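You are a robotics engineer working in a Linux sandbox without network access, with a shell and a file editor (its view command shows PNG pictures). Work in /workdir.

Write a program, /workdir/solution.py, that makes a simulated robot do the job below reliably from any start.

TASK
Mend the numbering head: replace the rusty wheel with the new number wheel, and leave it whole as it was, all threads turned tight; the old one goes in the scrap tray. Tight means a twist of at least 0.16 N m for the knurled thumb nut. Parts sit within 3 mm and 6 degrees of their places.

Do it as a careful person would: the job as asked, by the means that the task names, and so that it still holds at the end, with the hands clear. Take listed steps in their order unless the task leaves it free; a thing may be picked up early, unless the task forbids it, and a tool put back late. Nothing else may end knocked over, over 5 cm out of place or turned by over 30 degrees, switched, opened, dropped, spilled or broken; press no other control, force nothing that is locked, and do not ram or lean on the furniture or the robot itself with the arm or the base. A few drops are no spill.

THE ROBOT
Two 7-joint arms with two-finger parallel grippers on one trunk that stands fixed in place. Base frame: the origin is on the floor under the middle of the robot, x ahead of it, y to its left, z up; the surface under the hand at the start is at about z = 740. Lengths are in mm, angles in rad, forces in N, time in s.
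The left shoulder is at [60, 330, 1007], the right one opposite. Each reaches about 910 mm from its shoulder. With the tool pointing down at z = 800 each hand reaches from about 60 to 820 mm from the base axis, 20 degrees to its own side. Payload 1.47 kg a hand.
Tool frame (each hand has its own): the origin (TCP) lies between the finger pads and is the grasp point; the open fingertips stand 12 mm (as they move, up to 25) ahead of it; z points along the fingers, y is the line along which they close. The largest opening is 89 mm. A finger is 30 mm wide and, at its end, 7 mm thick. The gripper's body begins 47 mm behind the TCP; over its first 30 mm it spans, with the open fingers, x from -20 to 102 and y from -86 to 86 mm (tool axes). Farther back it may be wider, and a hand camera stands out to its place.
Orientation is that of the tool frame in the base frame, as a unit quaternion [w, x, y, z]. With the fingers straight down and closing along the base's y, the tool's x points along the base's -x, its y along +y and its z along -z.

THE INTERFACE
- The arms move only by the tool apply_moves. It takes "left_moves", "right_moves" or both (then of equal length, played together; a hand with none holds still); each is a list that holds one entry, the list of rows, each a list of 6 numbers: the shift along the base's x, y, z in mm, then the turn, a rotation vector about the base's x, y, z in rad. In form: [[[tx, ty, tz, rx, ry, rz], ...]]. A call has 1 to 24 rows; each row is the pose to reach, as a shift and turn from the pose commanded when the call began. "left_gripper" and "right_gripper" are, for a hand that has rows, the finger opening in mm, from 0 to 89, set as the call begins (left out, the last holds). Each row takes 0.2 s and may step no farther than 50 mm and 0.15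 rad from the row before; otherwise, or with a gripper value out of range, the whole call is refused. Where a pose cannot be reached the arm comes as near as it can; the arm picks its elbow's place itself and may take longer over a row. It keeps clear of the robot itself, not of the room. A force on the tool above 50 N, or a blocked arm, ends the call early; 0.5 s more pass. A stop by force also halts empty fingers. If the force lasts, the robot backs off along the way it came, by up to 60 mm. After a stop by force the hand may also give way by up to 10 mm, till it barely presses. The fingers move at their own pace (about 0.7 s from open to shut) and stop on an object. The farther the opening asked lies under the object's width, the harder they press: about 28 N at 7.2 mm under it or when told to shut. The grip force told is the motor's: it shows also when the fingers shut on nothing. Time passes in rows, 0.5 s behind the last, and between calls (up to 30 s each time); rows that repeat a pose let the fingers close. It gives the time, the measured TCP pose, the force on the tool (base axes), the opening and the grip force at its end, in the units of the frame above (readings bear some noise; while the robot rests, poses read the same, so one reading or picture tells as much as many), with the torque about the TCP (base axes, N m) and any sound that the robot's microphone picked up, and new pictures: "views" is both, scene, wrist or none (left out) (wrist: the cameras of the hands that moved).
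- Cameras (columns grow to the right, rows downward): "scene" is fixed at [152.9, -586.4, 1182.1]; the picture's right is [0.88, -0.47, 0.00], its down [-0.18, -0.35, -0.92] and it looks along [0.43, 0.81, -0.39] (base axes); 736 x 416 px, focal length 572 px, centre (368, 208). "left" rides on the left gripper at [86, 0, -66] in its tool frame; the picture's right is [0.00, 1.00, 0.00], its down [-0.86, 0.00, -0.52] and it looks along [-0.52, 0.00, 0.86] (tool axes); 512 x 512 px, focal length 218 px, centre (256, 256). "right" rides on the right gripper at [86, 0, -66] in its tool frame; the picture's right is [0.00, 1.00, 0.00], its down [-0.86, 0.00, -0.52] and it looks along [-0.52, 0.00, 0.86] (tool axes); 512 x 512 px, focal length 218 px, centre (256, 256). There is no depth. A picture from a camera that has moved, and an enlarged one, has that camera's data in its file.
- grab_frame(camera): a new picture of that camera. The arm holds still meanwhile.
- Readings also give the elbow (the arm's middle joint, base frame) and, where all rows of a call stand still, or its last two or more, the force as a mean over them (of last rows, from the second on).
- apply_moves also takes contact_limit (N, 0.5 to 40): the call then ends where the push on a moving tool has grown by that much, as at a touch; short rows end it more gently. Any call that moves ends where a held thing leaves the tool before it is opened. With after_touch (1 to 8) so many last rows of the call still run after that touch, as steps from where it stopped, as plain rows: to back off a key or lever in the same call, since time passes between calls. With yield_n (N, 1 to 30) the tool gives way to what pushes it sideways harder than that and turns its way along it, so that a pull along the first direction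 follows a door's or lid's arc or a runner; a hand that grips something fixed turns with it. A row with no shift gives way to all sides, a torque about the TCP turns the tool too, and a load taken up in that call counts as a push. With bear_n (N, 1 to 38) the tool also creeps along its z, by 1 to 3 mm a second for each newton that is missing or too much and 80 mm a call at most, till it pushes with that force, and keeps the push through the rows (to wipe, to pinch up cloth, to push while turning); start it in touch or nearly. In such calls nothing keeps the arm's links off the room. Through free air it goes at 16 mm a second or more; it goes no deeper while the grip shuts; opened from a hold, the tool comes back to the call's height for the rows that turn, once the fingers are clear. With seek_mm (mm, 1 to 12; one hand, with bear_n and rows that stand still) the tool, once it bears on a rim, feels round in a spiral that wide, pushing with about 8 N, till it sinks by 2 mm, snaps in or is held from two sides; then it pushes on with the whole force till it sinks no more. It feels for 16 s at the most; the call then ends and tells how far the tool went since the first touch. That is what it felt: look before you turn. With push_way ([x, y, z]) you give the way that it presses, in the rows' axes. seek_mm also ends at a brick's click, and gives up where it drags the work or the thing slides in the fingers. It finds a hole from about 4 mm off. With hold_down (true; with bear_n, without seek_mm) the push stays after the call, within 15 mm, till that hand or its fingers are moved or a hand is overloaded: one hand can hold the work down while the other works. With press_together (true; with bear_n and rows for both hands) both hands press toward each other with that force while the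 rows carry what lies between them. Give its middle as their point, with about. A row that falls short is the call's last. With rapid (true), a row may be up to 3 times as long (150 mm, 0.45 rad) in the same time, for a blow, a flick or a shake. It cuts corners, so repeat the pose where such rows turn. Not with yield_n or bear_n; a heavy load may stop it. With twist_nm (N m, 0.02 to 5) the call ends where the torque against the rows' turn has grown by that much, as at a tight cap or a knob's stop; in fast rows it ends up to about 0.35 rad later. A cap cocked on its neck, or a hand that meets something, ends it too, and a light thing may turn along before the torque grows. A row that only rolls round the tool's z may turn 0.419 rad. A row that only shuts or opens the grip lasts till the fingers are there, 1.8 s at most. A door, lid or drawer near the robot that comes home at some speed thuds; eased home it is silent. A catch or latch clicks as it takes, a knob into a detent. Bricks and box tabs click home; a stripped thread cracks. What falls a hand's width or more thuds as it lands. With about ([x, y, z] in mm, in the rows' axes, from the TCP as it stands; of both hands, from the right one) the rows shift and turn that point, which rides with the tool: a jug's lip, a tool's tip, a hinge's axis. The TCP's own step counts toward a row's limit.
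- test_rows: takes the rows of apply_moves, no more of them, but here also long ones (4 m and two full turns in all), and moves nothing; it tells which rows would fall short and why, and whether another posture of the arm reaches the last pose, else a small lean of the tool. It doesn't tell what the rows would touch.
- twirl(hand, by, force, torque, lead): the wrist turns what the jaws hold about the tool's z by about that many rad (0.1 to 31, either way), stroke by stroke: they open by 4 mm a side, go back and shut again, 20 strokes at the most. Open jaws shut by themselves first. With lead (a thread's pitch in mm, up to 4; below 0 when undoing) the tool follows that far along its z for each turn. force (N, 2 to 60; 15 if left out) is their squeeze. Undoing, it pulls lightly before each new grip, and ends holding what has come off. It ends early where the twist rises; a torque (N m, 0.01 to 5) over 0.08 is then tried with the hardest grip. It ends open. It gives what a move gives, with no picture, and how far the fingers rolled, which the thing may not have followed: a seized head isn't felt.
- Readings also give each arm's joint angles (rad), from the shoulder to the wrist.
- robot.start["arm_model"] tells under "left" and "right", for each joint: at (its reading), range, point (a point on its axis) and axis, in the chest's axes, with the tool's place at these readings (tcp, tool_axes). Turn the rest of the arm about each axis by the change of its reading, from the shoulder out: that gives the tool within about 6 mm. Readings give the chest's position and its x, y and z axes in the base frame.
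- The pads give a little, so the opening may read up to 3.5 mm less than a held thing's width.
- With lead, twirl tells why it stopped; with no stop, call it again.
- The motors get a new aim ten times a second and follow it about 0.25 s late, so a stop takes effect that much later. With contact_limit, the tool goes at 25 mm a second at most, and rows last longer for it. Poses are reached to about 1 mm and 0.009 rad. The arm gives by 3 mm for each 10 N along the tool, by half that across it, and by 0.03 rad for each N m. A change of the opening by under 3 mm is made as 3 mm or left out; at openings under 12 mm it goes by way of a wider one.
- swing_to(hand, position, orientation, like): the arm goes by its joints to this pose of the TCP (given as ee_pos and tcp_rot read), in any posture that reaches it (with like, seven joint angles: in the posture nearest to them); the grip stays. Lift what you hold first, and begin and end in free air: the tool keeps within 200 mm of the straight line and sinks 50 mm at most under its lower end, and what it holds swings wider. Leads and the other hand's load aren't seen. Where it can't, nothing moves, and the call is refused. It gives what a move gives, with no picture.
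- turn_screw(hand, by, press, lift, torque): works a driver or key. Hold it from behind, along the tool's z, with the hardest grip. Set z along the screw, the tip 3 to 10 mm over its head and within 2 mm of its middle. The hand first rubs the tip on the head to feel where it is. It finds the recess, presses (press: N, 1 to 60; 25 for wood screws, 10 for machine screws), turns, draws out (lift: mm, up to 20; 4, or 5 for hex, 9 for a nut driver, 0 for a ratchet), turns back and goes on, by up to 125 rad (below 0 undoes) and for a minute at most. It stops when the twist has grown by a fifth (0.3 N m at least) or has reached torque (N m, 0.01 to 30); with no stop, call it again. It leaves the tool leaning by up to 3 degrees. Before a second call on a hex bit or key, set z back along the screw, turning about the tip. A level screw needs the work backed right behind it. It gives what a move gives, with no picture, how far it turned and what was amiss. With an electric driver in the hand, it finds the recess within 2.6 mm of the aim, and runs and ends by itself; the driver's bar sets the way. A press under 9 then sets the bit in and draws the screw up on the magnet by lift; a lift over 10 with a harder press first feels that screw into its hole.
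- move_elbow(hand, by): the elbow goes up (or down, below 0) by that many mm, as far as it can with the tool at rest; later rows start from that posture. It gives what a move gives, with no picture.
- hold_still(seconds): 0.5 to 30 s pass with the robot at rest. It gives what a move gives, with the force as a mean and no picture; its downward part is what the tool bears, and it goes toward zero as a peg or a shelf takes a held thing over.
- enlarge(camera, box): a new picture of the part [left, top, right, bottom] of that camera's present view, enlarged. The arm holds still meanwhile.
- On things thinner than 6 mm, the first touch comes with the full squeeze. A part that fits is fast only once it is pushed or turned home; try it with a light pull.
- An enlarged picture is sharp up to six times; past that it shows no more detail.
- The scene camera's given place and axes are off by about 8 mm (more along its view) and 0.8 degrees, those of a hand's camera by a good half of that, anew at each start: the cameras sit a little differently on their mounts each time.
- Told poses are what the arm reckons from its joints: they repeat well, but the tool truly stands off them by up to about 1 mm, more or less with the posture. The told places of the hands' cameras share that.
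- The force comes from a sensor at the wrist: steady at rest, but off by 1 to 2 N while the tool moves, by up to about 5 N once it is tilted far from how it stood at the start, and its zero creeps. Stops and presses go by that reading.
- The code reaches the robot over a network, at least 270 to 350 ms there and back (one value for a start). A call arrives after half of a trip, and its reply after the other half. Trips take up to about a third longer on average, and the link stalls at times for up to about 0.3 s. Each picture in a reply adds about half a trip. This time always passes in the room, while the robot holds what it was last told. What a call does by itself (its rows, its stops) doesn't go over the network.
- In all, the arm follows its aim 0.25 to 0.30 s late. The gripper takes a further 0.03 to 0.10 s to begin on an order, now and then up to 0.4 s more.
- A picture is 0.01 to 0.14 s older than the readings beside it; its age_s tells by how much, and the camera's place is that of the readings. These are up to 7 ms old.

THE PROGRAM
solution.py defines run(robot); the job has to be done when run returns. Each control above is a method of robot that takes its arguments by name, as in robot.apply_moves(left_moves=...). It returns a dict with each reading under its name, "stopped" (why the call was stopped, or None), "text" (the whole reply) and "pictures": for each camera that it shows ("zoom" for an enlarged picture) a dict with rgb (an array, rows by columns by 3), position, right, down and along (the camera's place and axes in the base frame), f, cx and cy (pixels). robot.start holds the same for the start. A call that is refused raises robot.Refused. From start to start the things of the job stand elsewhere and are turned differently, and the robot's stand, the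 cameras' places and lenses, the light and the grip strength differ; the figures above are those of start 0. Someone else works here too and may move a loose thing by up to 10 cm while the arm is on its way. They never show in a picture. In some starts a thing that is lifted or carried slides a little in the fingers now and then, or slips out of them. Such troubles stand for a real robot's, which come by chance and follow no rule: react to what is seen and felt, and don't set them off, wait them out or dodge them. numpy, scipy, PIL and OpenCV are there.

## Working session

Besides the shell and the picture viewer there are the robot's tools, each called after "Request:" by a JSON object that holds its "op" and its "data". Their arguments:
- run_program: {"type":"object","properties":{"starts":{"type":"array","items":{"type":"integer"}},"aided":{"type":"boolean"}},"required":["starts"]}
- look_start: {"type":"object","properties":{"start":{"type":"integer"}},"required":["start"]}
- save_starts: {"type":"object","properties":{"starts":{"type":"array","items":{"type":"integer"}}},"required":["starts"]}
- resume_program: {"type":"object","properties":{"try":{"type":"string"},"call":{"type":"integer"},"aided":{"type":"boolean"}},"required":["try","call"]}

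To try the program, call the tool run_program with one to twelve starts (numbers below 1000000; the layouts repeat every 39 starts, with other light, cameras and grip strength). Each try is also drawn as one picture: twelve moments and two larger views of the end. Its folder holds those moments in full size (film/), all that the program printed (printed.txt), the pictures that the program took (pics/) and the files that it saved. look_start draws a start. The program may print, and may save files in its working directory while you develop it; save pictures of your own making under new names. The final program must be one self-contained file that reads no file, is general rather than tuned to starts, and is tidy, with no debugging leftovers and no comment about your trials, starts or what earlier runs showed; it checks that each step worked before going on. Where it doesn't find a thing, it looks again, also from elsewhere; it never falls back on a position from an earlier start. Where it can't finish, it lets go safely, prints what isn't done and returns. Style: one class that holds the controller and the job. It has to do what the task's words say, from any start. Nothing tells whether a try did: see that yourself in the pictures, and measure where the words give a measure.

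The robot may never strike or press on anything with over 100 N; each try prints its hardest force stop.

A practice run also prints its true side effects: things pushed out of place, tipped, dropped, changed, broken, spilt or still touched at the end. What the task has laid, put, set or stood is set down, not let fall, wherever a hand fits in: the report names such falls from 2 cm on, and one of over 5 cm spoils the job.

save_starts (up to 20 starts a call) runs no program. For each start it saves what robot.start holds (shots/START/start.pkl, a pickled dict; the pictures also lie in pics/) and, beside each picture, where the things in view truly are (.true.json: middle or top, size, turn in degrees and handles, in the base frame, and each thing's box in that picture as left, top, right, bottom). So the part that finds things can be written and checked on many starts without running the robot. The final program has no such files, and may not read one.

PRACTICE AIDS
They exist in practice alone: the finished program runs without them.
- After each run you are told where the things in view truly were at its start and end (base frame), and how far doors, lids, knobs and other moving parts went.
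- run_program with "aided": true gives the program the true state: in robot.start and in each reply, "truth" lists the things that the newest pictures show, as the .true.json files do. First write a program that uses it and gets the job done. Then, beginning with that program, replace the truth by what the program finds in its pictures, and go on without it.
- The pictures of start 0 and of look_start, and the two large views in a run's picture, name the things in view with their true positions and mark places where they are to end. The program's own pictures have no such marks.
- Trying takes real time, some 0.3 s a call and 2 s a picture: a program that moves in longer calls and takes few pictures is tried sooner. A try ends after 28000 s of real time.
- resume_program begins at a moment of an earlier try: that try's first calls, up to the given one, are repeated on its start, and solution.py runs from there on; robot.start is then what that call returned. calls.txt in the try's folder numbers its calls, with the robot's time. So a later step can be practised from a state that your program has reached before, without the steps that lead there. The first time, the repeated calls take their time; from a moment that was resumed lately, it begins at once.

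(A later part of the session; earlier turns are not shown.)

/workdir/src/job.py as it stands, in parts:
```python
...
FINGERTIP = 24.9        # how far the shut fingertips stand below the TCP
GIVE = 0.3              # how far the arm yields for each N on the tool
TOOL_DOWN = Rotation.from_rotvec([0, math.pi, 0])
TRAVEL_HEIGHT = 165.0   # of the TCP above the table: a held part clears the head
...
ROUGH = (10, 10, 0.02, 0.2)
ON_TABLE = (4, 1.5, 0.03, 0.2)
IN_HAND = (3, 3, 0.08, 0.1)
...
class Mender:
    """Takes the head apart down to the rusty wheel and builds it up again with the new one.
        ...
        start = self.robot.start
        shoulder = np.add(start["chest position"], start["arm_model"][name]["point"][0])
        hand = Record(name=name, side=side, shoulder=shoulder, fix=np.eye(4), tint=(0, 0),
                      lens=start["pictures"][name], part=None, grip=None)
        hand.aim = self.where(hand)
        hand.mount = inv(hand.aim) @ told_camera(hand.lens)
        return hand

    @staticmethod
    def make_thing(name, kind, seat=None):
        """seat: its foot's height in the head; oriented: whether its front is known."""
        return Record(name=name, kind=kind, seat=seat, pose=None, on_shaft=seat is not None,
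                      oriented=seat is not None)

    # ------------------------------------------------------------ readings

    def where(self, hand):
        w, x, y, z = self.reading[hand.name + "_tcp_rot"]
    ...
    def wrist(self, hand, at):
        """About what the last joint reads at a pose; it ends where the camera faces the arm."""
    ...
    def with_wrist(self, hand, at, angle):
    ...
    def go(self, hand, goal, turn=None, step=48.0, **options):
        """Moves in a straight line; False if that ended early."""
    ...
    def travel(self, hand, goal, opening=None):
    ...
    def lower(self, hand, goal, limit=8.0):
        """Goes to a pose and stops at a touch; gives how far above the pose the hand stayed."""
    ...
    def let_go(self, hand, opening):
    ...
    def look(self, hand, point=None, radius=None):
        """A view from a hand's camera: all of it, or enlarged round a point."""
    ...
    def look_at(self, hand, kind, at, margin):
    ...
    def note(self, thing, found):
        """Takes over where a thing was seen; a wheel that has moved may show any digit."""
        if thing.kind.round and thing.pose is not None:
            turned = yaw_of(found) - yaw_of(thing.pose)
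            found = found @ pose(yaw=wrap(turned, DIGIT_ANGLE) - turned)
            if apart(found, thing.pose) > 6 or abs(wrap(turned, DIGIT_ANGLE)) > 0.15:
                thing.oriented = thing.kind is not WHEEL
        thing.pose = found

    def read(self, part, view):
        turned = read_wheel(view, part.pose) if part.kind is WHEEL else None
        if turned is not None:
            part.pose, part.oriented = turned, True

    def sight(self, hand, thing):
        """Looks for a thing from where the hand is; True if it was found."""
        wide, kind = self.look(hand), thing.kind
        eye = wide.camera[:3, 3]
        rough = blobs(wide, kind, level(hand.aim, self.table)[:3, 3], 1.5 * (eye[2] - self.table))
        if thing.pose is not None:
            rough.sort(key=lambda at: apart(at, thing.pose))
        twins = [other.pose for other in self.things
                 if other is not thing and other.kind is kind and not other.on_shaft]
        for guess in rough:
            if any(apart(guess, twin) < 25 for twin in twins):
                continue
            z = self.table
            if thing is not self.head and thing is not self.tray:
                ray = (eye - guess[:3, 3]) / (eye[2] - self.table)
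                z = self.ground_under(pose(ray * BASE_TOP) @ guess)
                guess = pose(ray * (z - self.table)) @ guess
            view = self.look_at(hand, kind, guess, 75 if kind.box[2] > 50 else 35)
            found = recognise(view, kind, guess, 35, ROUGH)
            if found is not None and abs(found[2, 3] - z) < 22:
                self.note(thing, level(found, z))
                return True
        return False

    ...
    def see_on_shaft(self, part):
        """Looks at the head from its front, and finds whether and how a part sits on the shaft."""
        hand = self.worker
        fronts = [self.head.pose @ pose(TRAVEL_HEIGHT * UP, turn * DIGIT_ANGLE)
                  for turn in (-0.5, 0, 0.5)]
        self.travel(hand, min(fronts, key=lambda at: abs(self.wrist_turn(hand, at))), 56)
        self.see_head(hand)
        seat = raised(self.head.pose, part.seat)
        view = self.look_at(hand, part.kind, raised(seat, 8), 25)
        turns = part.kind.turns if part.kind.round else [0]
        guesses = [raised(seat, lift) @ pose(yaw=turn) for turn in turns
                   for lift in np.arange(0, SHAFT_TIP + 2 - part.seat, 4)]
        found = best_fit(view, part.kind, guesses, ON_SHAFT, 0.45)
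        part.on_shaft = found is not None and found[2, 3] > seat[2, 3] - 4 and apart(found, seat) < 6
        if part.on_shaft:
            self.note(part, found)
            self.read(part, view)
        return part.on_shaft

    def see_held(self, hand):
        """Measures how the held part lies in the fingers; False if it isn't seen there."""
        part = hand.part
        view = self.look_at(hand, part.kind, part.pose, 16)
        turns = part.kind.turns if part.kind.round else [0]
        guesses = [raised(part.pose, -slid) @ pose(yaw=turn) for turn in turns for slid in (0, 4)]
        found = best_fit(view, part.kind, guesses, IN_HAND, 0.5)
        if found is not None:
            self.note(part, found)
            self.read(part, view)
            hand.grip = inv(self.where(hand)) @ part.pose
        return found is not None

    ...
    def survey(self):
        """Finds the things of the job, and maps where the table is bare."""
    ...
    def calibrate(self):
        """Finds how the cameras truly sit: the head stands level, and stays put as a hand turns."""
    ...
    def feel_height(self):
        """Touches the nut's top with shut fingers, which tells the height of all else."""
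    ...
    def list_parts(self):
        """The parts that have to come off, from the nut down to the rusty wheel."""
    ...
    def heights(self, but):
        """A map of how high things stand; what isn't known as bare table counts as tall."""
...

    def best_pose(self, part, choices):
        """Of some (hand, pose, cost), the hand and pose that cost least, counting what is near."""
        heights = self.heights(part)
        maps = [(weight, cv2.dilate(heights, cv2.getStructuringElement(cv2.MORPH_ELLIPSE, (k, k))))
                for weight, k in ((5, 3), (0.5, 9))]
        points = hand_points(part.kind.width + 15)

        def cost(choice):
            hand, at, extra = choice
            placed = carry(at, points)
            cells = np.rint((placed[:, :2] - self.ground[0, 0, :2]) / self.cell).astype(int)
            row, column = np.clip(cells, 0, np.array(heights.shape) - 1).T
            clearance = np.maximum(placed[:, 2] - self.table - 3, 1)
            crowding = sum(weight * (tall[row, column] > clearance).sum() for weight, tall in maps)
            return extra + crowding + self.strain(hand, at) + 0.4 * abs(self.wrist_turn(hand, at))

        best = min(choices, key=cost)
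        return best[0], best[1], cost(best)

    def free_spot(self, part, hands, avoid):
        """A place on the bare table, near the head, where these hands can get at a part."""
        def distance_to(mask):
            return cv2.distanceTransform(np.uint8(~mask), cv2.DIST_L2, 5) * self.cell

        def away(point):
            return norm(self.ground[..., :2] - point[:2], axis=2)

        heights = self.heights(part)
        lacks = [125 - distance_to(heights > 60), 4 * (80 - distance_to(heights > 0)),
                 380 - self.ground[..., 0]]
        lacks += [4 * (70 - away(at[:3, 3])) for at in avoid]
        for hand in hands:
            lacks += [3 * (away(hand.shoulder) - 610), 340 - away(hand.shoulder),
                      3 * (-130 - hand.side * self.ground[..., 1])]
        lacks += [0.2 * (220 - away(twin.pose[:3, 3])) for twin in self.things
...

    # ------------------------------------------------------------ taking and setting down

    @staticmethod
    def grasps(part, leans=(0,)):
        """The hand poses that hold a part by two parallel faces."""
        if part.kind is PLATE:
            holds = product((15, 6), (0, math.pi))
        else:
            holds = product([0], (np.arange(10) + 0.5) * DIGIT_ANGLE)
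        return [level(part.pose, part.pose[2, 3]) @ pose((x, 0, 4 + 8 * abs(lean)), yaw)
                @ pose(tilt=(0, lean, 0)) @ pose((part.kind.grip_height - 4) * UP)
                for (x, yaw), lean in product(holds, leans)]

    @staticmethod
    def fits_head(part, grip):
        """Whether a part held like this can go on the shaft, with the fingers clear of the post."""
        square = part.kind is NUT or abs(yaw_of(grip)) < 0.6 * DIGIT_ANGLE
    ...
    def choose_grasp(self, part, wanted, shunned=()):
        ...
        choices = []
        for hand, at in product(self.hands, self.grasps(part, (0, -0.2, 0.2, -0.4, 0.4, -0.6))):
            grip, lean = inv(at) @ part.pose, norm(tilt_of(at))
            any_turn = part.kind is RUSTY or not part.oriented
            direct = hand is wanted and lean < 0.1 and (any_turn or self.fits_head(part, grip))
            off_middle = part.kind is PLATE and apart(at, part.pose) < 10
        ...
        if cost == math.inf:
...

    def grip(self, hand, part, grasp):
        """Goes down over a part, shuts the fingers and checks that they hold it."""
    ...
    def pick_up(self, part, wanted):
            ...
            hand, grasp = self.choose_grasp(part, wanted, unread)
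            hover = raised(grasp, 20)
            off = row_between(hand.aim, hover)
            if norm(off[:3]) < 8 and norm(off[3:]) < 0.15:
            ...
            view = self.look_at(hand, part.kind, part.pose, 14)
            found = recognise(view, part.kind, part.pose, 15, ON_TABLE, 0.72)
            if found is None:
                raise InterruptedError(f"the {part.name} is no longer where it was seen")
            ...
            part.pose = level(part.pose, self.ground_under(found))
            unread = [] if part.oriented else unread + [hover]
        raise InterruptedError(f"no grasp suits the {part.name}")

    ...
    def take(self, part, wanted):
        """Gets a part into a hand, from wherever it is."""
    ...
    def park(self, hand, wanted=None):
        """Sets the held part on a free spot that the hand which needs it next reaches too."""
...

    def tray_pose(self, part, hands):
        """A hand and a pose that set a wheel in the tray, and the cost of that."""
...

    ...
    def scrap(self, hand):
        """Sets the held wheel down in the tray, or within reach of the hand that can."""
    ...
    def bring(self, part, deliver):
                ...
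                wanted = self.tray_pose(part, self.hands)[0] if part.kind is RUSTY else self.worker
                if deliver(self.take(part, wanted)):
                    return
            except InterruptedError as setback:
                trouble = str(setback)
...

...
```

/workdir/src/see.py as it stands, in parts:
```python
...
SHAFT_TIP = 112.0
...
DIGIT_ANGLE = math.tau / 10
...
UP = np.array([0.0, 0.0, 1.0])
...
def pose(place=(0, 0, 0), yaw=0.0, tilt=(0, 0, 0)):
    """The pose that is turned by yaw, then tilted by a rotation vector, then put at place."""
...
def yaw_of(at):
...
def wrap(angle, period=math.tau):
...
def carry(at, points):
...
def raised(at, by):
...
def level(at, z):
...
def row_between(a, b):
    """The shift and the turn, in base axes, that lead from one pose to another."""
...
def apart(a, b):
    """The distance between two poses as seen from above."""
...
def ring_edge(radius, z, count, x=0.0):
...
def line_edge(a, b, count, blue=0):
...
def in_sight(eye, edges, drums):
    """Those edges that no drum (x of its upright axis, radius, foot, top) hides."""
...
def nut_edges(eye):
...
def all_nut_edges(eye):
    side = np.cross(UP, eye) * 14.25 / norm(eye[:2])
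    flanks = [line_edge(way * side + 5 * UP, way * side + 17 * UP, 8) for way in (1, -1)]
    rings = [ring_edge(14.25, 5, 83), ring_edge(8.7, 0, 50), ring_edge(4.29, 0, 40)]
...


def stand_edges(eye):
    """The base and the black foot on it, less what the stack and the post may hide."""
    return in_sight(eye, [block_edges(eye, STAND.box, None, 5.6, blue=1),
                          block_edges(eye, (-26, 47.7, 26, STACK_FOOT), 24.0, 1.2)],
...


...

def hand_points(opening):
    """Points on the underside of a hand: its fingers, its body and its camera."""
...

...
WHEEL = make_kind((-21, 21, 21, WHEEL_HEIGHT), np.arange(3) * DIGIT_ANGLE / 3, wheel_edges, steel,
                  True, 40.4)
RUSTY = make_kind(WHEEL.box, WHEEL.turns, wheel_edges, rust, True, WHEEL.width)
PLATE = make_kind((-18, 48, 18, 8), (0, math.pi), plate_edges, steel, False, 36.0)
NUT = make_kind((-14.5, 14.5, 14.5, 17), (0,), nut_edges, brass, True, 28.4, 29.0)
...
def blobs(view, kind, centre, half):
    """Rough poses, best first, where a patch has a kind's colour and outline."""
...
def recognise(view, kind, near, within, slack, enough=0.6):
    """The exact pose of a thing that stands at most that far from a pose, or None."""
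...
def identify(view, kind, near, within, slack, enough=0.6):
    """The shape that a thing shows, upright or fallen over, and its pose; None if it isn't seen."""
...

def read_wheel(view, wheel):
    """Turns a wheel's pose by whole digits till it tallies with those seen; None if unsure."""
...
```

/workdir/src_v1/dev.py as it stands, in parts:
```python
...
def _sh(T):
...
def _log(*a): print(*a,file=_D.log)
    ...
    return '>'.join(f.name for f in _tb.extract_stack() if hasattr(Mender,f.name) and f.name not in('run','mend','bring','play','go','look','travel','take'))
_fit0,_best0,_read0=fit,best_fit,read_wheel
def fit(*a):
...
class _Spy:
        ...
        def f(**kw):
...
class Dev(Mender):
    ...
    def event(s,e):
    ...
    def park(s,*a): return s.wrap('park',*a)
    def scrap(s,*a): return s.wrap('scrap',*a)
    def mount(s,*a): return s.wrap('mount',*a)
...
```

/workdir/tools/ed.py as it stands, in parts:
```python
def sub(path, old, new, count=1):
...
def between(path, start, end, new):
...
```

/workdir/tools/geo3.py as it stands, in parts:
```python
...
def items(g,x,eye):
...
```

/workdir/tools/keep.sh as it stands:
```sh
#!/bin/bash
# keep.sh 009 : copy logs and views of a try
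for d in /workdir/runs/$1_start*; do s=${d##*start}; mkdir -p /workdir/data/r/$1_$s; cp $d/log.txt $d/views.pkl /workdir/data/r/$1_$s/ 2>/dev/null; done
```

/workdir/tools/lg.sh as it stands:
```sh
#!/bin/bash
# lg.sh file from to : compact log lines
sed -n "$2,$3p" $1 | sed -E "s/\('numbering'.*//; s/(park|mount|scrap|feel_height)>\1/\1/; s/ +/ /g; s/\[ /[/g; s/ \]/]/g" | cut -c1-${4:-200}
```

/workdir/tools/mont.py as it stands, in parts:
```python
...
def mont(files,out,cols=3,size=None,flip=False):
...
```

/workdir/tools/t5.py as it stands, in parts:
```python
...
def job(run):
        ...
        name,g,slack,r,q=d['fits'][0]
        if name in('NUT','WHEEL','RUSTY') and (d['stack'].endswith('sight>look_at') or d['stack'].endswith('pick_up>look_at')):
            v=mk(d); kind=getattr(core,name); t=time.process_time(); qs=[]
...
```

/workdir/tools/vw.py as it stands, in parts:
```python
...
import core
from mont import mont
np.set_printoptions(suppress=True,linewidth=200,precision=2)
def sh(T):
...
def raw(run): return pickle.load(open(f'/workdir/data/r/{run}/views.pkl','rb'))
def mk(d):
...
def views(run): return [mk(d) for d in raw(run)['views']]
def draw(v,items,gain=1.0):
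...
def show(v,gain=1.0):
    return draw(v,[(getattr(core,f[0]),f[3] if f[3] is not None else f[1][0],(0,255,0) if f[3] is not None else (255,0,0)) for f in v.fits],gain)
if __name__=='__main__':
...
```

View /workdir/view/a1.png

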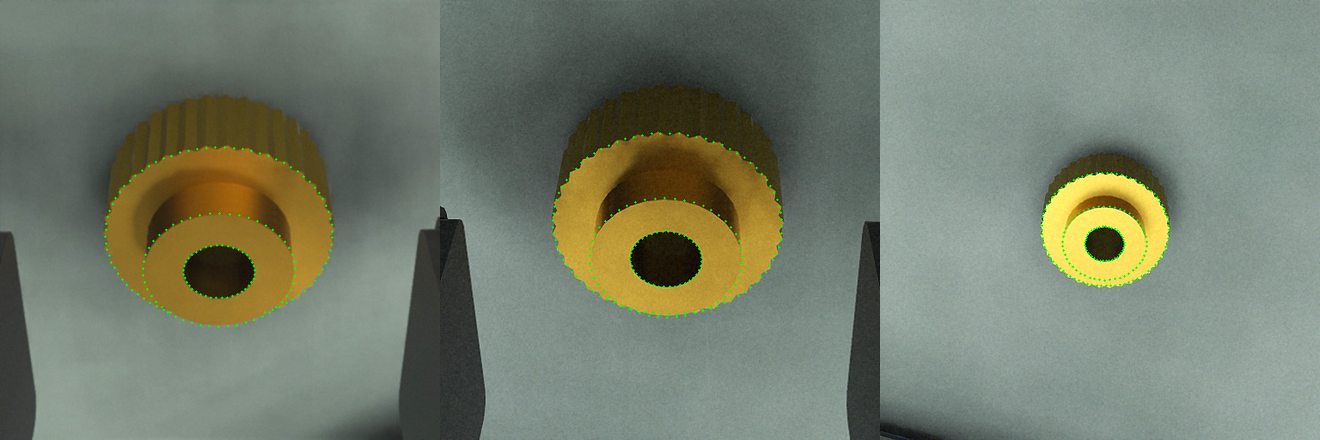

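```bash
cd /workdir && python3 - <<'E'
import sys; sys.path.insert(0,'tools')
from ed import *
S='see.py'; J='job.py'
between(S,'    flanks = [line_edge(way','\n\ndef stand_edges','''    flanks = [line_edge(way * side + 6 * UP, way * side + 17 * UP, 8) for way in (1, -1)]
    rings = [ring_edge(14.25, 6, 83), ring_edge(9, 0, 30), ring_edge(4.29, 0, 40)]
    return in_sight(eye, [nut_edges(eye), *rings, *flanks], [(0, 14, 6, 17), (0, 8.8, 0, 6)])
''')
sub(J,'''        """seat: its foot's height in the head; oriented: whether its front is known."""
        return Record(name=name, kind=kind, seat=seat, pose=None, on_shaft=seat is not None,
                      oriented=seat is not None)
''','''        """shape: how it lies; seat: its foot's height in the head; oriented: its front is known."""
        return Record(name=name, kind=kind, shape=kind, seat=seat, pose=None,
                      on_shaft=seat is not None, oriented=seat is not None)
''')
sub(J,'''if part.kind is WHEEL else None''','''if part.shape is WHEEL else None''')
sub(J,'''            found = recognise(view, kind, guess, 35, ROUGH)
            if found is not None and abs(found[2, 3] - z) < 22:
''','''            shape, found = identify(view, kind, guess, 35, ROUGH)
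            if found is not None and abs(found[2, 3] - z) < 22:
                thing.shape = shape
''')
sub(J,'''        if thing.kind.round and thing.pose is not None:
''','''        if thing.shape is not thing.kind:
            thing.oriented = thing.kind is not WHEEL
        elif thing.kind.round and thing.pose is not None:
''')
sub(J,'''        turns = part.kind.turns if part.kind.round else [0]
        guesses = [raised(part.pose, -slid) @ pose(yaw=turn) for turn in turns for slid in (0, 4)]
        found = best_fit(view, part.kind, guesses, IN_HAND, 0.5)
''','''        guesses = [raised(part.pose, -slid) @ pose(yaw=turn)
                   for turn in part.kind.turns if turn < DIGIT_ANGLE for slid in (0, 4)]
        found = best_fit(view, part.shape, guesses, IN_HAND, 0.5)
''')
sub(J,'''        turns = part.kind.turns if part.kind.round else [0]
        guesses = [raised(seat, lift) @ pose(yaw=turn) for turn in turns
                   for lift in np.arange(0, SHAFT_TIP + 2 - part.seat, 4)]
''','''        guesses = [raised(seat, lift) @ pose(yaw=turn) for turn in part.kind.turns
                   if turn < DIGIT_ANGLE for lift in np.arange(0, SHAFT_TIP + 2 - part.seat, 4)]
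''')
between(J,'''        if part.kind is PLATE:
            holds =''','    @staticmethod\n    def fits_head','''        if part.kind is PLATE:
            holds = product((15, 6), (0, math.pi))
        elif part.shape.quarters == 1:
            holds = [(0, 0)]
        else:
            holds = product([0], (np.arange(10) + 0.5) * DIGIT_ANGLE)
        return [level(part.pose, part.pose[2, 3]) @ pose((x, 0, 0), yaw)
                @ leaning((6 * np.sign(lean), 0, part.shape.grip_height - FINGERTIP), lean)
                for (x, yaw), lean in product(holds, leans)]

''')
sub(S,'def hand_points(opening):','''def leaning(corner, lean):
    """The pose of a hand that leans away from its camera, its fingers' low corner at a place."""
    return pose(corner, tilt=(0, lean, 0)) @ pose((-FINGER_WIDTH / 2 * np.sign(lean), 0, FINGERTIP))


def hand_points(opening):''')
sub(J,'GIVE = 0.3 ','FINGER_WIDTH = 30.0\nMOST_LEAN = 1.08        # away from the camera, with the fingers on the table\nGIVE = 0.3 ')
sub(J,'(0, -0.2, 0.2, -0.4, 0.4, -0.6)','(0, -0.2, 0.2, -0.4, 0.4, -0.55)')
sub(J,'''            any_turn = part.kind is RUSTY or not part.oriented
''','''            any_turn = part.kind is RUSTY or not part.oriented
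''')
sub(J,'''            hover = raised(grasp, 20)
''','''            hover = raised(grasp, max(20, part.shape.box[3] + 3))
''')
sub(J,'''            found = recognise(view, part.kind, part.pose, 15, ON_TABLE, 0.72)
''','''            part.shape, found = identify(view, part.kind, part.pose, 15, ON_TABLE, 0.72)
''')
sub(J,"unread = [] if part.oriented else unread + [hover]","unread = unread + [hover] if part.shape is WHEEL and not part.oriented else []")
# maps
sub(J,'''            cells = np.rint((placed[:, :2] - self.ground[0, 0, :2]) / self.cell).astype(int)
            row, column = np.clip(cells, 0, np.array(heights.shape) - 1).T
            clearance = np.maximum(placed[:, 2] - self.table - 3, 1)
            crowding = sum(weight * (tall[row, column] > clearance).sum() for weight, tall in maps)
''','''            cells, clearance = self.cells(placed), np.maximum(placed[:, 2] - self.table - 3, 1)
            crowding = sum(weight * (tall[cells] > clearance).sum() for weight, tall in maps)
''')
sub(J,'''    def best_pose(self''','''    def cells(self, points):
        """Where some points lie in a map of the table."""
        cells = np.rint((points[:, :2] - self.ground[0, 0, :2]) / self.cell).astype(int)
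        return tuple(np.clip(cells, 0, np.array(self.bare.shape) - 1).T)

    def distance_to(self, mask):
        return cv2.distanceTransform(np.uint8(~mask), cv2.DIST_L2, 5) * self.cell

    def best_pose(self''')
sub(J,'''        def distance_to(mask):
            return cv2.distanceTransform(np.uint8(~mask), cv2.DIST_L2, 5) * self.cell

        def away''','''        def away''')
sub(J,'125 - distance_to(heights > 60), 4 * (80 - distance_to(heights > 0))','125 - self.distance_to(heights > 60), 4 * (80 - self.distance_to(heights > 0))')
sub(J,'''    # ------------------------------------------------------------ taking and setting down
''','''    def turning_place(self, hand):
        """A place on the table with room for the hand to lean far over, toward its arm."""
        room = self.distance_to((self.heights(hand.part) > 0) & (self.ground[..., 0] > 340))
        track = np.outer(np.arange(-80, 281, 40), [1, 0, 0])
        places = [level(pose(hand.shoulder, bearing), self.table) @ pose((far, 0, 0), math.pi + turn)
                  for bearing, far, turn in product(np.arange(-15, 16) * 0.06, (540, 500),
                                                    (0, -0.3, 0.3, -0.6, 0.6))]

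        def cost(at):
            lack = np.maximum(125 - room[self.cells(carry(at, track))], 0)
            return norm(lack) + 20 * abs(self.wrist(hand, at)) + 0.03 * apart(at, hand.aim)

        return min(places, key=cost)

    # ------------------------------------------------------------ taking and setting down
''')
sub(J,'''    def tray_pose(self''','''    def tip_over(self, hand, part, edge):
        """Lets a part go, grips it anew and tips it over an edge of its foot, toward the camera."""
        grasp = edge @ leaning((1.3 + FINGER_WIDTH * math.cos(MOST_LEAN), 0, 1.3), MOST_LEAN)
        tipped = edge @ pose(tilt=(0, -math.pi / 2, 0)) @ inv(edge) @ grasp
        self.let_go(hand, part.kind.width + 7)
        self.go(hand, raised(hand.aim, 5))
        self.go(hand, raised(grasp, 6))
        self.grip(hand, part, grasp)
        self.go(hand, raised(grasp, 18))
        self.go(hand, raised(tipped, 18))
        self.lower(hand, raised(tipped, -4), 5)

    def stand_up(self, hand):
        """Turns a part that had fallen over the right way up, by quarter turns on the table."""
        part, shape = hand.part, hand.part.shape
        at = raised(self.turning_place(hand), shape.grip_height)
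        self.travel(hand, at)
        self.see_held(hand)
        if self.lower(hand, raised(at, -6), 6) > 15:
            raise InterruptedError(f"there is no room to turn the {part.name} over")
        edge = level(part.pose, self.table) @ pose(yaw=-yaw_of(hand.grip))
        for length in (-shape.box[0], shape.box[3])[:shape.quarters]:
            edge = edge @ pose((-length, 0, 0))
            self.tip_over(hand, part, edge)
        self.let_go(hand, part.kind.width + 12)
        part.shape, part.pose = part.kind, edge @ pose((-part.kind.box[1], 0, 0))
        self.go(hand, raised(hand.aim, 40))
        self.go(hand, raised(part.pose, TRAVEL_HEIGHT))

    def tray_pose(self''')
sub(J,'''                if deliver(self.take(part, wanted)):
                    return
''','''                hand = self.take(part, wanted)
                if part.shape is not part.kind:
                    self.stand_up(hand)
                elif deliver(hand):
                    return
''')
D='dev.py'
between(D,'_fit0,_best0,_read0=','def read_wheel','''_agree0,_best0,_read0=agreement,best_fit,read_wheel
for _k in ('WHEEL','RUSTY','NUT'): globals()[_k+'2'],globals()[_k+'1']=globals()[_k].fallen
def agreement(*a):
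    r=_agree0(*a); _D.Q.append(r); return r
def best_fit(view,kind,guesses,slack,enough=.6):
    _D.Q=[]; r=_best0(view,kind,guesses,slack,enough); name=[k for k,v in globals().items() if v is kind][0]
    _log(f'    FIT p{view.n} {name} q{max(_D.Q):.2f} n{len(_D.Q)} {_sh(r)}'); _D.views[view.n]['fits'].append((name,guesses,slack,r,max(_D.Q))); return r
''')
sub(D,"    def scrap(s,*a)","    def stand_up(s,h): s.event(f'UP{h.part.shape.quarters}'); return s.wrap('stand_up',h)\n    def scrap(s,*a)")
s=open('tools/vw.py').read()
s=s.replace("from mont import mont","for _k in ('WHEEL','RUSTY','NUT'):\n    for _n,_s in zip('21',getattr(core,_k).fallen): setattr(core,_k+_n,_s)\nfrom mont import mont")
s=s.replace("for f in v.fits],gain)","for f in sorted(v.fits,key=lambda f:-f[4])[:1]],gain)")
open('tools/vw.py','w').write(s)
E
cat > src/exp1.py <<'E'

class Exp(Dev):
    def tr(s,part):
        t=[t for t in s.robot.grab_frame(camera='scene').get('truth',[]) if ('nut' if part.kind is NUT else 'new') in t['name']]
        return [(t['centre'][2],t['tilt']) for t in t]
    def upset(s,part,q):
        hand=s.take(part,s.worker)
        part.shape=Record(**{**vars(part.kind),'quarters':q})
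        keep=s.see_held; s.see_held=lambda h:True
        try: Mender.stand_up(s,hand)
        finally: del s.see_held; part.shape=part.kind
        print(part.name,q,'upset',s.tr(part),end=' ')
        for k,(z,w) in enumerate(((165,0.8),(165,1.6),(165,2.8),(75,2.0),(75,0.0))):
            s.go(hand,s.with_wrist(hand,raised(part.pose,z),w))
            if z>100: s.look(hand)
            s.look_at(hand,part.kind,part.pose,35 if z>100 else 14); _D.views[-1]['test']=(part.kind is NUT,q,z,part.pose)
        for _ in range(4):
            try:
                hand=s.take(part,s.worker); print('saw',part.shape.quarters,s.tr(part),end=' ')
                if part.shape is part.kind: break
                s.stand_up(hand)
            except InterruptedError as e: print(e,end='; ')
            except RuntimeError as e: print(e); return False
        print(); return True
    def mend(s):
        s.survey(); s.calibrate(); s.feel_height(); nut=s.list_parts()[0]
        for part in (s.new,nut):
            try:
                s.upset(part,2) and s.upset(part,1)
            except InterruptedError as e: print(e)
            for h in s.hands:
                if h.part: s.park(h)
Dev=Exp
E
python3 tools/build.py dev exp1 && python3 -c "import solution" && python3 -m pyflakes src/core.py
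```

```text
python3.13: No module named pyflakes
```

Request:
{"op": "run_program", "data": {"starts": [0,8,11], "aided": true}}

```text
start 0: the program ran to its end; ended at 612 s after 322 calls; force stops 0; side effects: none; picture: runs/018_start0/film.png
truly, at the start (base frame, mm): numbering head stand middle [483.0, 87.0, 796.0], turned -43.0 degrees; number wheel middle [478.0, 81.0, 778.0], turned -43.0 degrees; number wheel middle [478.0, 81.0, 790.0], turned -43.0 degrees; number wheel middle [478.0, 81.0, 802.0], turned -43.0 degrees; new number wheel middle [629.0, -140.0, 746.0], turned 157.0 degrees; number wheel middle [478.0, 81.0, 826.0], turned -43.0 degrees; end plate middle [488.0, 92.0, 836.0], turned -43.0 degrees; knurled thumb nut middle [478.0, 81.0, 849.0], turned -43.0 degrees; rusty wheel middle [478.0, 81.0, 814.0], turned -43.0 degrees; scrap top [618.0, 239.0, 744.0], turned -81.0 degrees; scrap tray middle [618.0, 239.0, 751.0], turned -81.0 degrees
truly, at the end (base frame, mm): numbering head stand middle [483.0, 87.0, 796.0], turned -43.0 degrees; number wheel middle [478.0, 81.0, 778.0], turned -43.0 degrees; number wheel middle [478.0, 81.0, 790.0], turned -43.0 degrees; number wheel middle [478.0, 81.0, 802.0], turned -43.0 degrees; new number wheel middle [572.0, -171.0, 746.0], turned 90.0 degrees; number wheel middle [478.0, 81.0, 826.0], turned -43.0 degrees; end plate middle [488.0, 92.0, 836.0], turned -43.0 degrees; knurled thumb nut middle [448.0, -68.0, 748.0], turned 90.0 degrees; rusty wheel middle [478.0, 81.0, 814.0], turned -43.0 degrees; scrap top [618.0, 239.0, 744.0], turned -81.0 degrees; scrap tray middle [618.0, 239.0, 751.0], turned -81.0 degrees
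new wheel 2 upset [] saw 2 [(886.0, 180)] saw 0 [(885.0, 0)] 
the new wheel slipped from the fingers
thumb nut 2 upset [(748.0, 180)] saw 2 [(888.0, 180)] saw 0 [(885.0, 0)] 
thumb nut 1 upset [(754.0, 90)] saw 1 [(894.0, 90)] saw 0 [(884.0, 0)] 
The head is mended and its nut is tight; the rusty wheel is in the scrap tray.
152s UP2; 406s UP2; 541s UP1

start 8: the program ran to its end; ended at 621 s after 300 calls; force stops 0; side effects: none; picture: runs/018_start8/film.png
truly, at the start (base frame, mm): numbering head stand middle [682.0, -52.0, 796.0], turned -108.0 degrees; number wheel middle [674.0, -50.0, 778.0], turned -108.0 degrees; number wheel middle [674.0, -50.0, 790.0], turned -108.0 degrees; number wheel middle [674.0, -50.0, 802.0], turned -108.0 degrees; new number wheel middle [552.0, -229.0, 746.0], turned -18.0 degrees; number wheel middle [674.0, -50.0, 826.0], turned -108.0 degrees; end plate middle [689.0, -54.0, 836.0], turned -108.0 degrees; knurled thumb nut middle [674.0, -50.0, 849.0], turned -108.0 degrees; rusty wheel middle [674.0, -50.0, 814.0], turned -108.0 degrees; scrap top [615.0, 108.0, 744.0], turned -82.0 degrees; scrap tray middle [615.0, 108.0, 751.0], turned -82.0 degrees
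truly, at the end (base frame, mm): numbering head stand middle [682.0, -52.0, 796.0], turned -108.0 degrees; number wheel middle [674.0, -50.0, 778.0], turned -108.0 degrees; number wheel middle [674.0, -50.0, 790.0], turned -108.0 degrees; number wheel middle [674.0, -50.0, 802.0], turned -108.0 degrees; new number wheel middle [661.0, -256.0, 746.0], turned 134.0 degrees; number wheel middle [674.0, -50.0, 826.0], turned -108.0 degrees; end plate middle [689.0, -54.0, 836.0], turned -108.0 degrees; knurled thumb nut middle [643.0, -261.0, 760.0], turned 47.0 degrees; rusty wheel middle [674.0, -50.0, 814.0], turned -108.0 degrees; scrap top [615.0, 108.0, 744.0], turned -82.0 degrees
new wheel 2 upset [(746.0, 180)] saw 2 [(883.0, 180)] the fingers missed the new wheel; saw 0 [(886.0, 0)] 
new wheel 1 upset [(760.0, 90)] the new wheel is no longer where it was seen; the new wheel is no longer where it was seen; the right arm can't get through; the right arm can't get through; 
thumb nut 2 upset [(760.0, 180)] the thumb nut is no longer where it was seen; the thumb nut is no longer where it was seen; the thumb nut is no longer where it was seen; the thumb nut is no longer where it was seen; 
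the thumb nut is no longer where it was seen
The head is mended and its nut is tight; the rusty wheel is in the scrap tray.
169s UP2; 205s the fingers missed the new wheel; 308s the new wheel is no longer where it was; 327s the new wheel is no longer where it was; 355s the right arm can't get through; 358s the right arm ca

start 11: the program ran to its end; ended at 166 s after 77 calls; force stops 0; side effects: none; picture: runs/018_start11/film.png
truly, at the start (base frame, mm): numbering head stand middle [612.0, 427.0, 796.0], turned 1.0 degrees; number wheel middle [612.0, 419.0, 778.0], turned 1.0 degrees; number wheel middle [612.0, 419.0, 790.0], turned 1.0 degrees; number wheel middle [612.0, 419.0, 802.0], turned 1.0 degrees; new number wheel middle [560.0, 86.0, 746.0], turned 13.0 degrees; number wheel middle [612.0, 419.0, 826.0], turned 1.0 degrees; end plate middle [612.0, 434.0, 836.0], turned 1.0 degrees; knurled thumb nut middle [612.0, 419.0, 849.0], turned 1.0 degrees; rusty wheel middle [612.0, 419.0, 814.0], turned 1.0 degrees; scrap top [549.0, 636.0, 744.0], turned -76.0 degrees
truly, at the end (base frame, mm): numbering head stand middle [612.0, 427.0, 796.0], turned 1.0 degrees; number wheel middle [612.0, 419.0, 778.0], turned 1.0 degrees; number wheel middle [612.0, 419.0, 790.0], turned 1.0 degrees; number wheel middle [612.0, 419.0, 802.0], turned 1.0 degrees; new number wheel middle [595.0, 45.0, 746.0], turned 12.0 degrees; number wheel middle [612.0, 419.0, 826.0], turned 1.0 degrees; end plate middle [612.0, 434.0, 836.0], turned 1.0 degrees; knurled thumb nut middle [600.0, 307.0, 748.0], turned -49.0 degrees; rusty wheel middle [612.0, 419.0, 814.0], turned 1.0 degrees; scrap top [549.0, 636.0, 744.0], turned -76.0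 degrees; scrap tray middle [549.0, 636.0, 751.0], turned -76.0 degrees
the new wheel is no longer where it was seen
the thumb nut slipped from the fingers
The head is mended and its nut is tight; the rusty wheel is in the scrap tray.
62s the new wheel is no longer where it was
```

```bash
cd /workdir && tools/keep.sh 018
f=data/r/018_8/log.txt; n=$(grep -n "SETBACK UP2" $f | head -1 | cut -d: -f1); m=$(grep -n "fingers missed" $f | head -1 | cut -d: -f1); tools/lg.sh $f $((n+3)) $m 170 | sed -E 's/stand_up>//g; s/ aim\[[^]]*\]//; s/ M[-0-9.]+//'; n=$(grep -n "no longer" $f | head -1 | cut -d: -f1);  m=$(grep -n "get through" $f | head -1 | cut -d: -f1); tools/lg.sh $f $((n-50)) $m 190 | sed -E 's/pick_up>//g; s/ aim\[[^]]*\]//; s/ M[-0-9.]+//' | grep -v "FIT.*WHEEL2\? q" | tail -48
```

```text
 FIT p28 WHEEL2 q0.84 n42 [596.0 -265.3 875.6 y-11.0 t-0.1,0.7]
93 178s r lower [596.7 -265.2 765.2 y-173.1 t-0.1,-0.0] F[-0.1 -0.5 1.1] o40.3 j-0.1,-0.05 CONTACT
94 180s r lower [597.2 -265.1 765.1 y-173.1 t-0.1,0.1] F[0. -0.4 1.] o40.3 j-0.1,-0.05 CONTACT
95 181s r tip_over>let_go>wait [596.0 -265.7 765.3 y-173.1 t-0.1,0.1] F[-0.2 -0.3 0.7] o48.1 j-0.1,-0.05 
96 182s r tip_over [595.8 -265.6 770.3 y-173.1 t-0.1,-0.0] F[0.8 -0.4 0.6] o48.1 j-0.1,-0.05 
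97 185s r tip_over [587.7 -265.4 769.6 y-173.3 t7.3,-61.4] F[0.3 -0.8 1.5] o48.1 j0.1,-0.11 
98 186s r tip_over>grip>lower [588.0 -265.7 763.2 y-173.3 t7.3,-61.4] F[0.2 -0.7 1.2] o48.1 j0.1,-0.11 
99 188s r tip_over>grip>wait [588.0 -265.8 763.5 y-173.3 t7.3,-61.4] F[0.2 -0.5 1.4] o40.3 j0.1,-0.11 
100 189s r tip_over [587.9 -266.2 781.2 y-173.3 t7.3,-61.4] F[0.4 -0.7 0.3] o40.3 j0.1,-0.10 
101 192s r tip_over [644.4 -259.3 786.0 y-173.1 t-3.3,27.6] F[-0.2 0. -0.5] o40.3 j-0.1,-0.04 
102 194s r tip_over>lower [644.4 -259.2 768.6 y-173.1 t-3.3,27.7] F[0.1 -0.2 1.4] o40.3 j-0.1,-0.04 CONTACT
103 196s r tip_over>let_go>wait [644.4 -259.3 768.5 y-173.1 t-3.4,27.7] F[-0.3 -0.5 1.] o47.7 j-0.1,-0.04 
104 197s r tip_over [644.4 -259.3 773.5 y-173.1 t-3.4,27.6] F[0.2 -0.4 0.7] o47.7 j-0.1,-0.04 
105 200s r tip_over [599.5 -264.5 770.2 y-173.3 t7.6,-61.4] F[0. -0.6 1.1] o47.7 j0.2,-0.15 
106 202s r tip_over>grip>lower [599.7 -264.4 763.1 y-173.5 t7.5,-61.4] F[0.4 -1. 1.5] o47.7 j0.2,-0.15 
107 203s r tip_over>grip>wait [599.8 -264.6 763.6 y-173.3 t7.6,-61.4] F[0. -0.9 1.5] o0.0 j0.2,-0.15 
108 205s r tip_over>grip>wait [599.8 -264.6 763.6 y-173.3 t7.6,-61.4] F[0. -0.9 1.6] o55.1 j0.2,-0.15 
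== SETBACK the fingers missed the new wheel
147 LOOK p37 r 
148 LOOK p38 r look_at
149 283s r [638.2 -260.9 812.4 y72.5 t-0.3,-0.0] F[-0.2 -0.1 1.3] o52.9 j-0.7,1.66 
150 LOOK p39 r look_at
151 287s r [639.0 -261.0 811.9 y-173.2 t-0.0,0.0] F[0.1 -0.8 1.3] o52.9 j-0.3,-0.16 
152 LOOK p40 r look_at
== TAKE new wheel real 331
153 290s r cross>rise [638.4 -260.6 902.3 y-173.3 t-0.0,0.0] F[0.2 -0.1 1.2] o52.9 j-0.4,-0.12 
154 291s r cross [638.9 -260.7 902.4 y-155.4 t0.1,0.0] F[0.4 -0.4 1.1] o69.6 j-0.3,-0.41 
155 LOOK p41 r search>sight
156 LOOK p42 r search>sight>look_at
 FIT p42 WHEEL1 q0.30 n168 None
157 LOOK p43 r search>sight>look_at
 FIT p43 WHEEL1 q0.74 n252 [393.1 -210.9 757.2 y88.6 t-0.3,0.0]
158 303s r cross [392.7 -211.0 902.1 y88.5 t-0.1,-0.2] F[0.2 -0.4 1.1] o55.5 j-0.3,2.03 
159 308s r lower [392.7 -211.1 807.1 y88.9 t-0.2,0.0] F[0. -0.6 1.2] o55.5 j-0.3,1.97 
160 LOOK p44 r look_at
 FIT p44 WHEEL1 q0.00 n84 None
== SETBACK the new wheel is no longer where it was seen
== TAKE new wheel real 360
161 312s r cross>rise [393.3 -211.4 902.6 y88.8 t-0.1,-0.2] F[0.4 -0.6 1.3] o55.5 j-0.3,2.03 
162 314s r cross [393.5 -210.5 902.2 y142.7 t0.0,0.0] F[0.1 -0.3 1.2] o69.6 j-0.4,1.12 
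163 LOOK p45 r search>sight
164 LOOK p46 r search>sight>look_at
 FIT p46 WHEEL1 q0.63 n168 [268.4 -198.6 732.7 y-110.4 t-0.2,0.1]
165 322s r cross [268.7 -197.9 902.4 y-110.2 t-0.0,-0.2] F[0.5 -0.2 1.1] o55.5 j-0.5,-0.28 
166 327s r lower [268.2 -198.2 806.5 y-110.4 t-0.0,-0.2] F[0.5 -0.3 1.1] o55.5 j-0.7,-0.27 
167 LOOK p47 r look_at
 FIT p47 WHEEL1 q0.17 n84 None
== SETBACK the new wheel is no longer where it was seen
== TAKE new wheel real 383
168 330s r cross>rise [268.0 -198.5 902.3 y-110.4 t0.0,-0.3] F[0.7 -0.6 1.3] o55.5 j-0.5,-0.28 
169 332s r cross [273.1 -193.1 902.4 y-128.3 t-0.2,-0.1] F[0.2 -0.5 1.1] o69.6 j-0.5,-0.01 
170 LOOK p48 r search>sight
171 LOOK p49 r search>sight>look_at
 FIT p49 WHEEL1 q0.58 n252 None
172 LOOK p50 r search>sight>look_at
 FIT p50 WHEEL1 q0.23 n252 None
173 LOOK p51 r search>sight>look_at
 FIT p51 WHEEL1 q0.09 n168 None
174 LOOK p52 r search>sight>look_at
 FIT p52 WHEEL1 q0.20 n168 None
175 LOOK p53 r search>sight>look_at
 FIT p53 WHEEL1 q0.71 n168 [-56.3 -510.2 737.3 y135.9 t-0.1,-0.2]
176 352s r cross [182.1 -280.8 901.8 y-155.0 t0.2,0.0] F[0.4 -0.4 1.3] o55.5 j-0.3,0.26 right hand out of reach, approached as far as the arm can: row 4 (row 4: th
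177 354s r cross [182.1 -280.7 902.0 y-154.9 t0.1,0.1] F[0.2 -0.3 1.] o55.5 j-0.3,0.26 right hand out of reach, approached as far as the arm can: row 1 (row 1: the
178 355s r cross [182.1 -280.7 902.0 y-154.9 t0.1,0.1] F[0.3 -0.2 1.] o55.5 j-0.3,0.26 right hand out of reach, approached as far as the arm can: row 1 (row 1: the
== SETBACK the right arm can't get through
```

```bash
cd /workdir && python3 tools/vw.py a1 018_8:34,36,39,41,42,43,46,53; grep -n "tip_over>grip>wait\|slipped" data/r/018_0/log.txt data/r/018_11/log.txt | sed -E 's/data.r.//; s/ \[.*\] M[-0-9.]+//; s/log.txt//; s/stand_up>//g' | cut -c1-80
```

```text
018_0/:59:45 87s r tip_over>grip>wait o40.4 j0.2,-0.18 
018_0/:67:53 102s r tip_over>grip>wait o42.4 j0.3,-0.26 
018_0/:114:94 171s r tip_over>grip>wait o40.4 j0.4,-0.34 
018_0/:122:102 187s r tip_over>grip>wait o42.4 j0.6,-0.51 
018_0/:148:  !! the new wheel slipped from the fingers
018_0/:203:172 342s l tip_over>grip>wait o28.0 j0.4,-0.37 
018_0/:211:180 357s l tip_over>grip>wait o28.4 j0.6,-0.50 
018_0/:258:221 424s l tip_over>grip>wait o28.4 j0.6,-0.53 
018_0/:266:229 439s l tip_over>grip>wait o28.4 j0.7,-0.67 
018_0/:295:254 485s l tip_over>grip>wait o28.0 j0.6,-0.55 
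018_0/:345:297 565s l tip_over>grip>wait o28.0 j0.6,-0.57 
018_11/:93:  !! the thumb nut slipped from the fingers
```

View /workdir/view/a1.png

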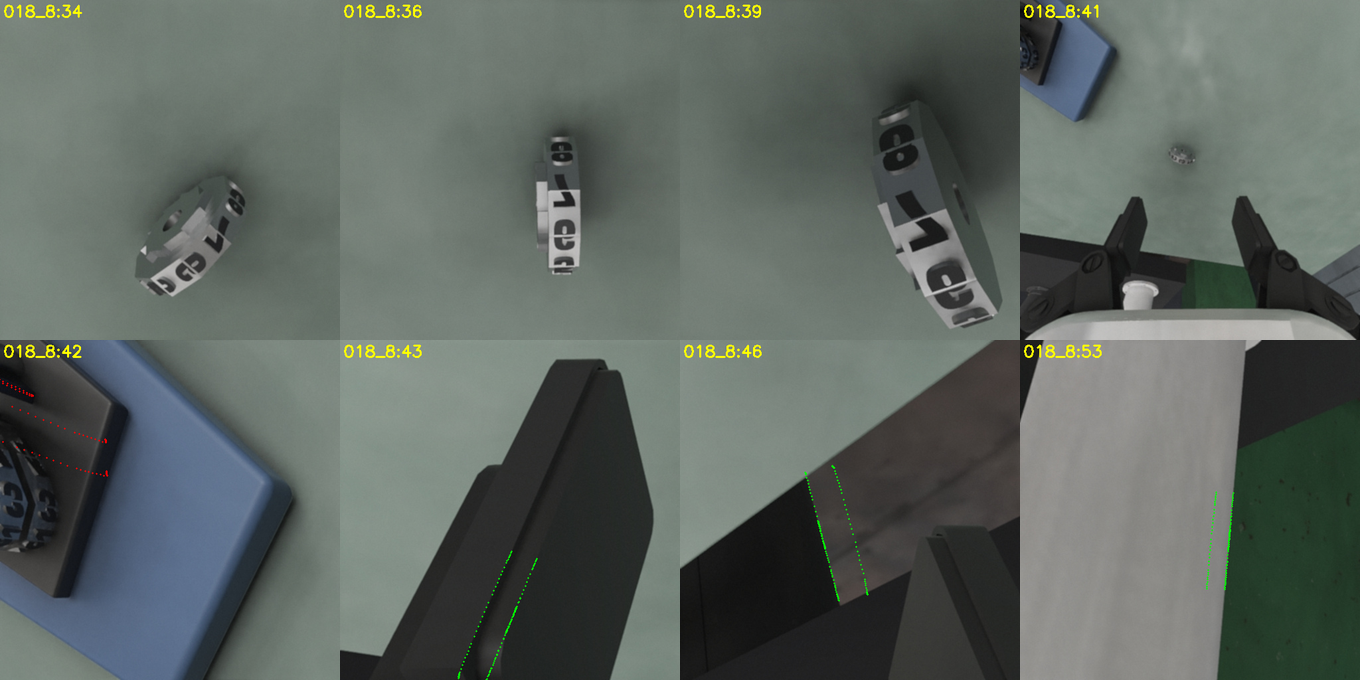

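```bash
cd /workdir && python3 - <<'E'
import sys; sys.path.insert(0,'tools')
from vw import *
for run in ('018_0','018_8'):
    R=raw(run)['views']
    for p,d in enumerate(R):
        if 'test' not in d: continue
        isnut,q,z,at=d['test']; kind=NUT if isnut else WHEEL; v=mk(d)
        if run=='018_8' and isnut: continue
        out=''
        if z>100:
            w=mk(R[p-1]); eye=w.camera[:3,3]
            for k in (kind,Record(**{**vars(kind.fallen[1]),'round':False})):
                b=blobs(w,k,level(d['hand'],at[2,3])[:3,3],1.5*(eye[2]-at[2,3])); out+=str([int(apart(x,at)) for x in b])
        qs=[]
        for shape in (kind,*kind.fallen):
            f=recognise(v,shape,at,35 if z>100 else 15,ROUGH if z>100 else ON_TABLE,0.1); qs.append(0 if f is None else agreement(v,shape,f))
        print(run,p,'nut' if isnut else 'wheel',q,z,np.array(qs),out, row_between(at,f)[[0,1,2,5]] if q==1 and f is not None else '')
E
```

```text
018_0 17 wheel 2 165 [0.6  0.89 0.24] [2, 407, 341, 310, 350][4, 428, 408, 303, 285] 
018_0 19 wheel 2 165 [0.69 0.94 0.24] [2, 319, 303, 343, 316][5, 279, 282, 342, 290] 
018_0 21 wheel 2 165 [0.69 0.93 0.24] [2, 331, 310, 369, 315][282, 5, 300, 289, 296] 
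018_0 22 wheel 2 75 [0.74 0.99 0.21]  
018_0 23 wheel 2 75 [0.68 0.94 0.23]  
018_0 34 nut 2 165 [0.72 0.91 0.41] [2][4] 
018_0 36 nut 2 165 [0.69 0.9  0.39] [2, 454][3, 450, 431, 414] 
018_0 38 nut 2 165 [0.7  0.88 0.44] [1][4] 
018_0 39 nut 2 75 [0.63 0.94 0.4 ]  
018_0 40 nut 2 75 [0.66 0.91 0.32]  
018_0 49 nut 1 165 [0.4  0.34 0.94] [4][4] [-4.51 -0.23  0.77  3.12]
018_0 51 nut 1 165 [0.34 0.39 0.84] [1][465, 4, 447] [ 1.03  1.29  1.53 -0.02]
018_0 53 nut 1 165 [0.36 0.39 0.97] [1][3] [-5.5  -0.56  0.39  3.13]
018_0 54 nut 1 75 [0.4  0.37 0.89]  [-5.18 -0.08  0.02  3.13]
018_0 55 nut 1 75 [0.4  0.4  0.84]  [-4.47 -0.67  0.21  3.13]
018_8 18 wheel 2 165 [0.68 0.92 0.27] [2, 243, 355, 208, 184][5, 348, 411, 214, 150] 
018_8 20 wheel 2 165 [0.71 0.94 0.26] [1, 316, 349, 358, 325][4, 294, 409, 318, 225] 
018_8 22 wheel 2 165 [0.69 0.94 0.24] [1, 247, 401, 342, 294][5, 227, 227, 335, 349] 
018_8 23 wheel 2 75 [0.71 0.96 0.24]  
018_8 24 wheel 2 75 [0.71 0.96 0.22]  
018_8 34 wheel 1 165 [0.27 0.24 0.8 ] [232, 284, 240, 29, 186][211, 343, 19, 368, 169] [-15.31   5.45   0.13  -3.13]
018_8 36 wheel 1 165 [0.21 0.21 0.27] [307, 341, 310, 23, 270][17, 354, 206, 280, 266] [-5.74 -6.75  2.96 -2.7 ]
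018_8 38 wheel 1 165 [0.21 0.21 0.24] [235, 405, 311, 364, 240][217, 220, 12, 361, 344] [  1.81   3.64 -18.77   3.01]
018_8 39 wheel 1 75 [0.16 0.18 0.21]  [-4.08 -2.04 -0.22 -3.14]
018_8 40 wheel 1 75 [0.   0.   0.19]  [ 0.42 -0.69 -0.63  2.13]
```

```bash
cd /workdir && python3 - <<'E'
import sys; sys.path.insert(0,'tools')
from vw import *
R=raw('018_8')['views']; W1=WHEEL.fallen[1]
true=recognise(mk(R[34]),W1,R[34]['test'][3],35,ROUGH,.1); print(sh(true))
ims=[]
for p in (34,36,38,39,40):
    v=mk(R[p]); f=best_fit(v,W1,[true],ON_TABLE,.01); o=[]
    for box in ((-6,6,21,41),(-9,9,19,41),(-12,12,19,45)):
        k=Record(**{**vars(W1),'round':False,'box':box}); b=blobs(v,k,true[:3,3],70)
        o.append([(row_between(true,x)[:2].round().tolist(),round(wrap(yaw_of(x)-yaw_of(true),math.pi),2)) for x in b[:1]])
    print(p,'%.2f'%agreement(v,W1,f),o); ims.append(draw(v,[(W1,f,(0,255,0))]))
mont(ims[:4],'view/a1.png',4,330)
E
```

```text
[623.3 -255.3 737.4 y7.3 t0.4,0.7]
34 0.80 [[([-4.0, 2.0], 0.22)], [([-4.0, 1.0], 0.05)], [([-1.0, 1.0], 0.31)]]
36 0.83 [[([0.0, 2.0], 0.13)], [([-0.0, 3.0], 0.22)], [([-1.0, 1.0], 0.48)]]
38 0.83 [[([4.0, 2.0], 0.05)], [([2.0, 0.0], -0.21)], [([1.0, 0.0], 0.4)]]
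39 0.92 [[([3.0, 5.0], 0.05)], [([1.0, 7.0], -0.13)], [([1.0, 4.0], 0.4)]]
40 0.74 [[([-8.0, -1.0], 0.05)], [([-7.0, 1.0], -0.04)], []]
```

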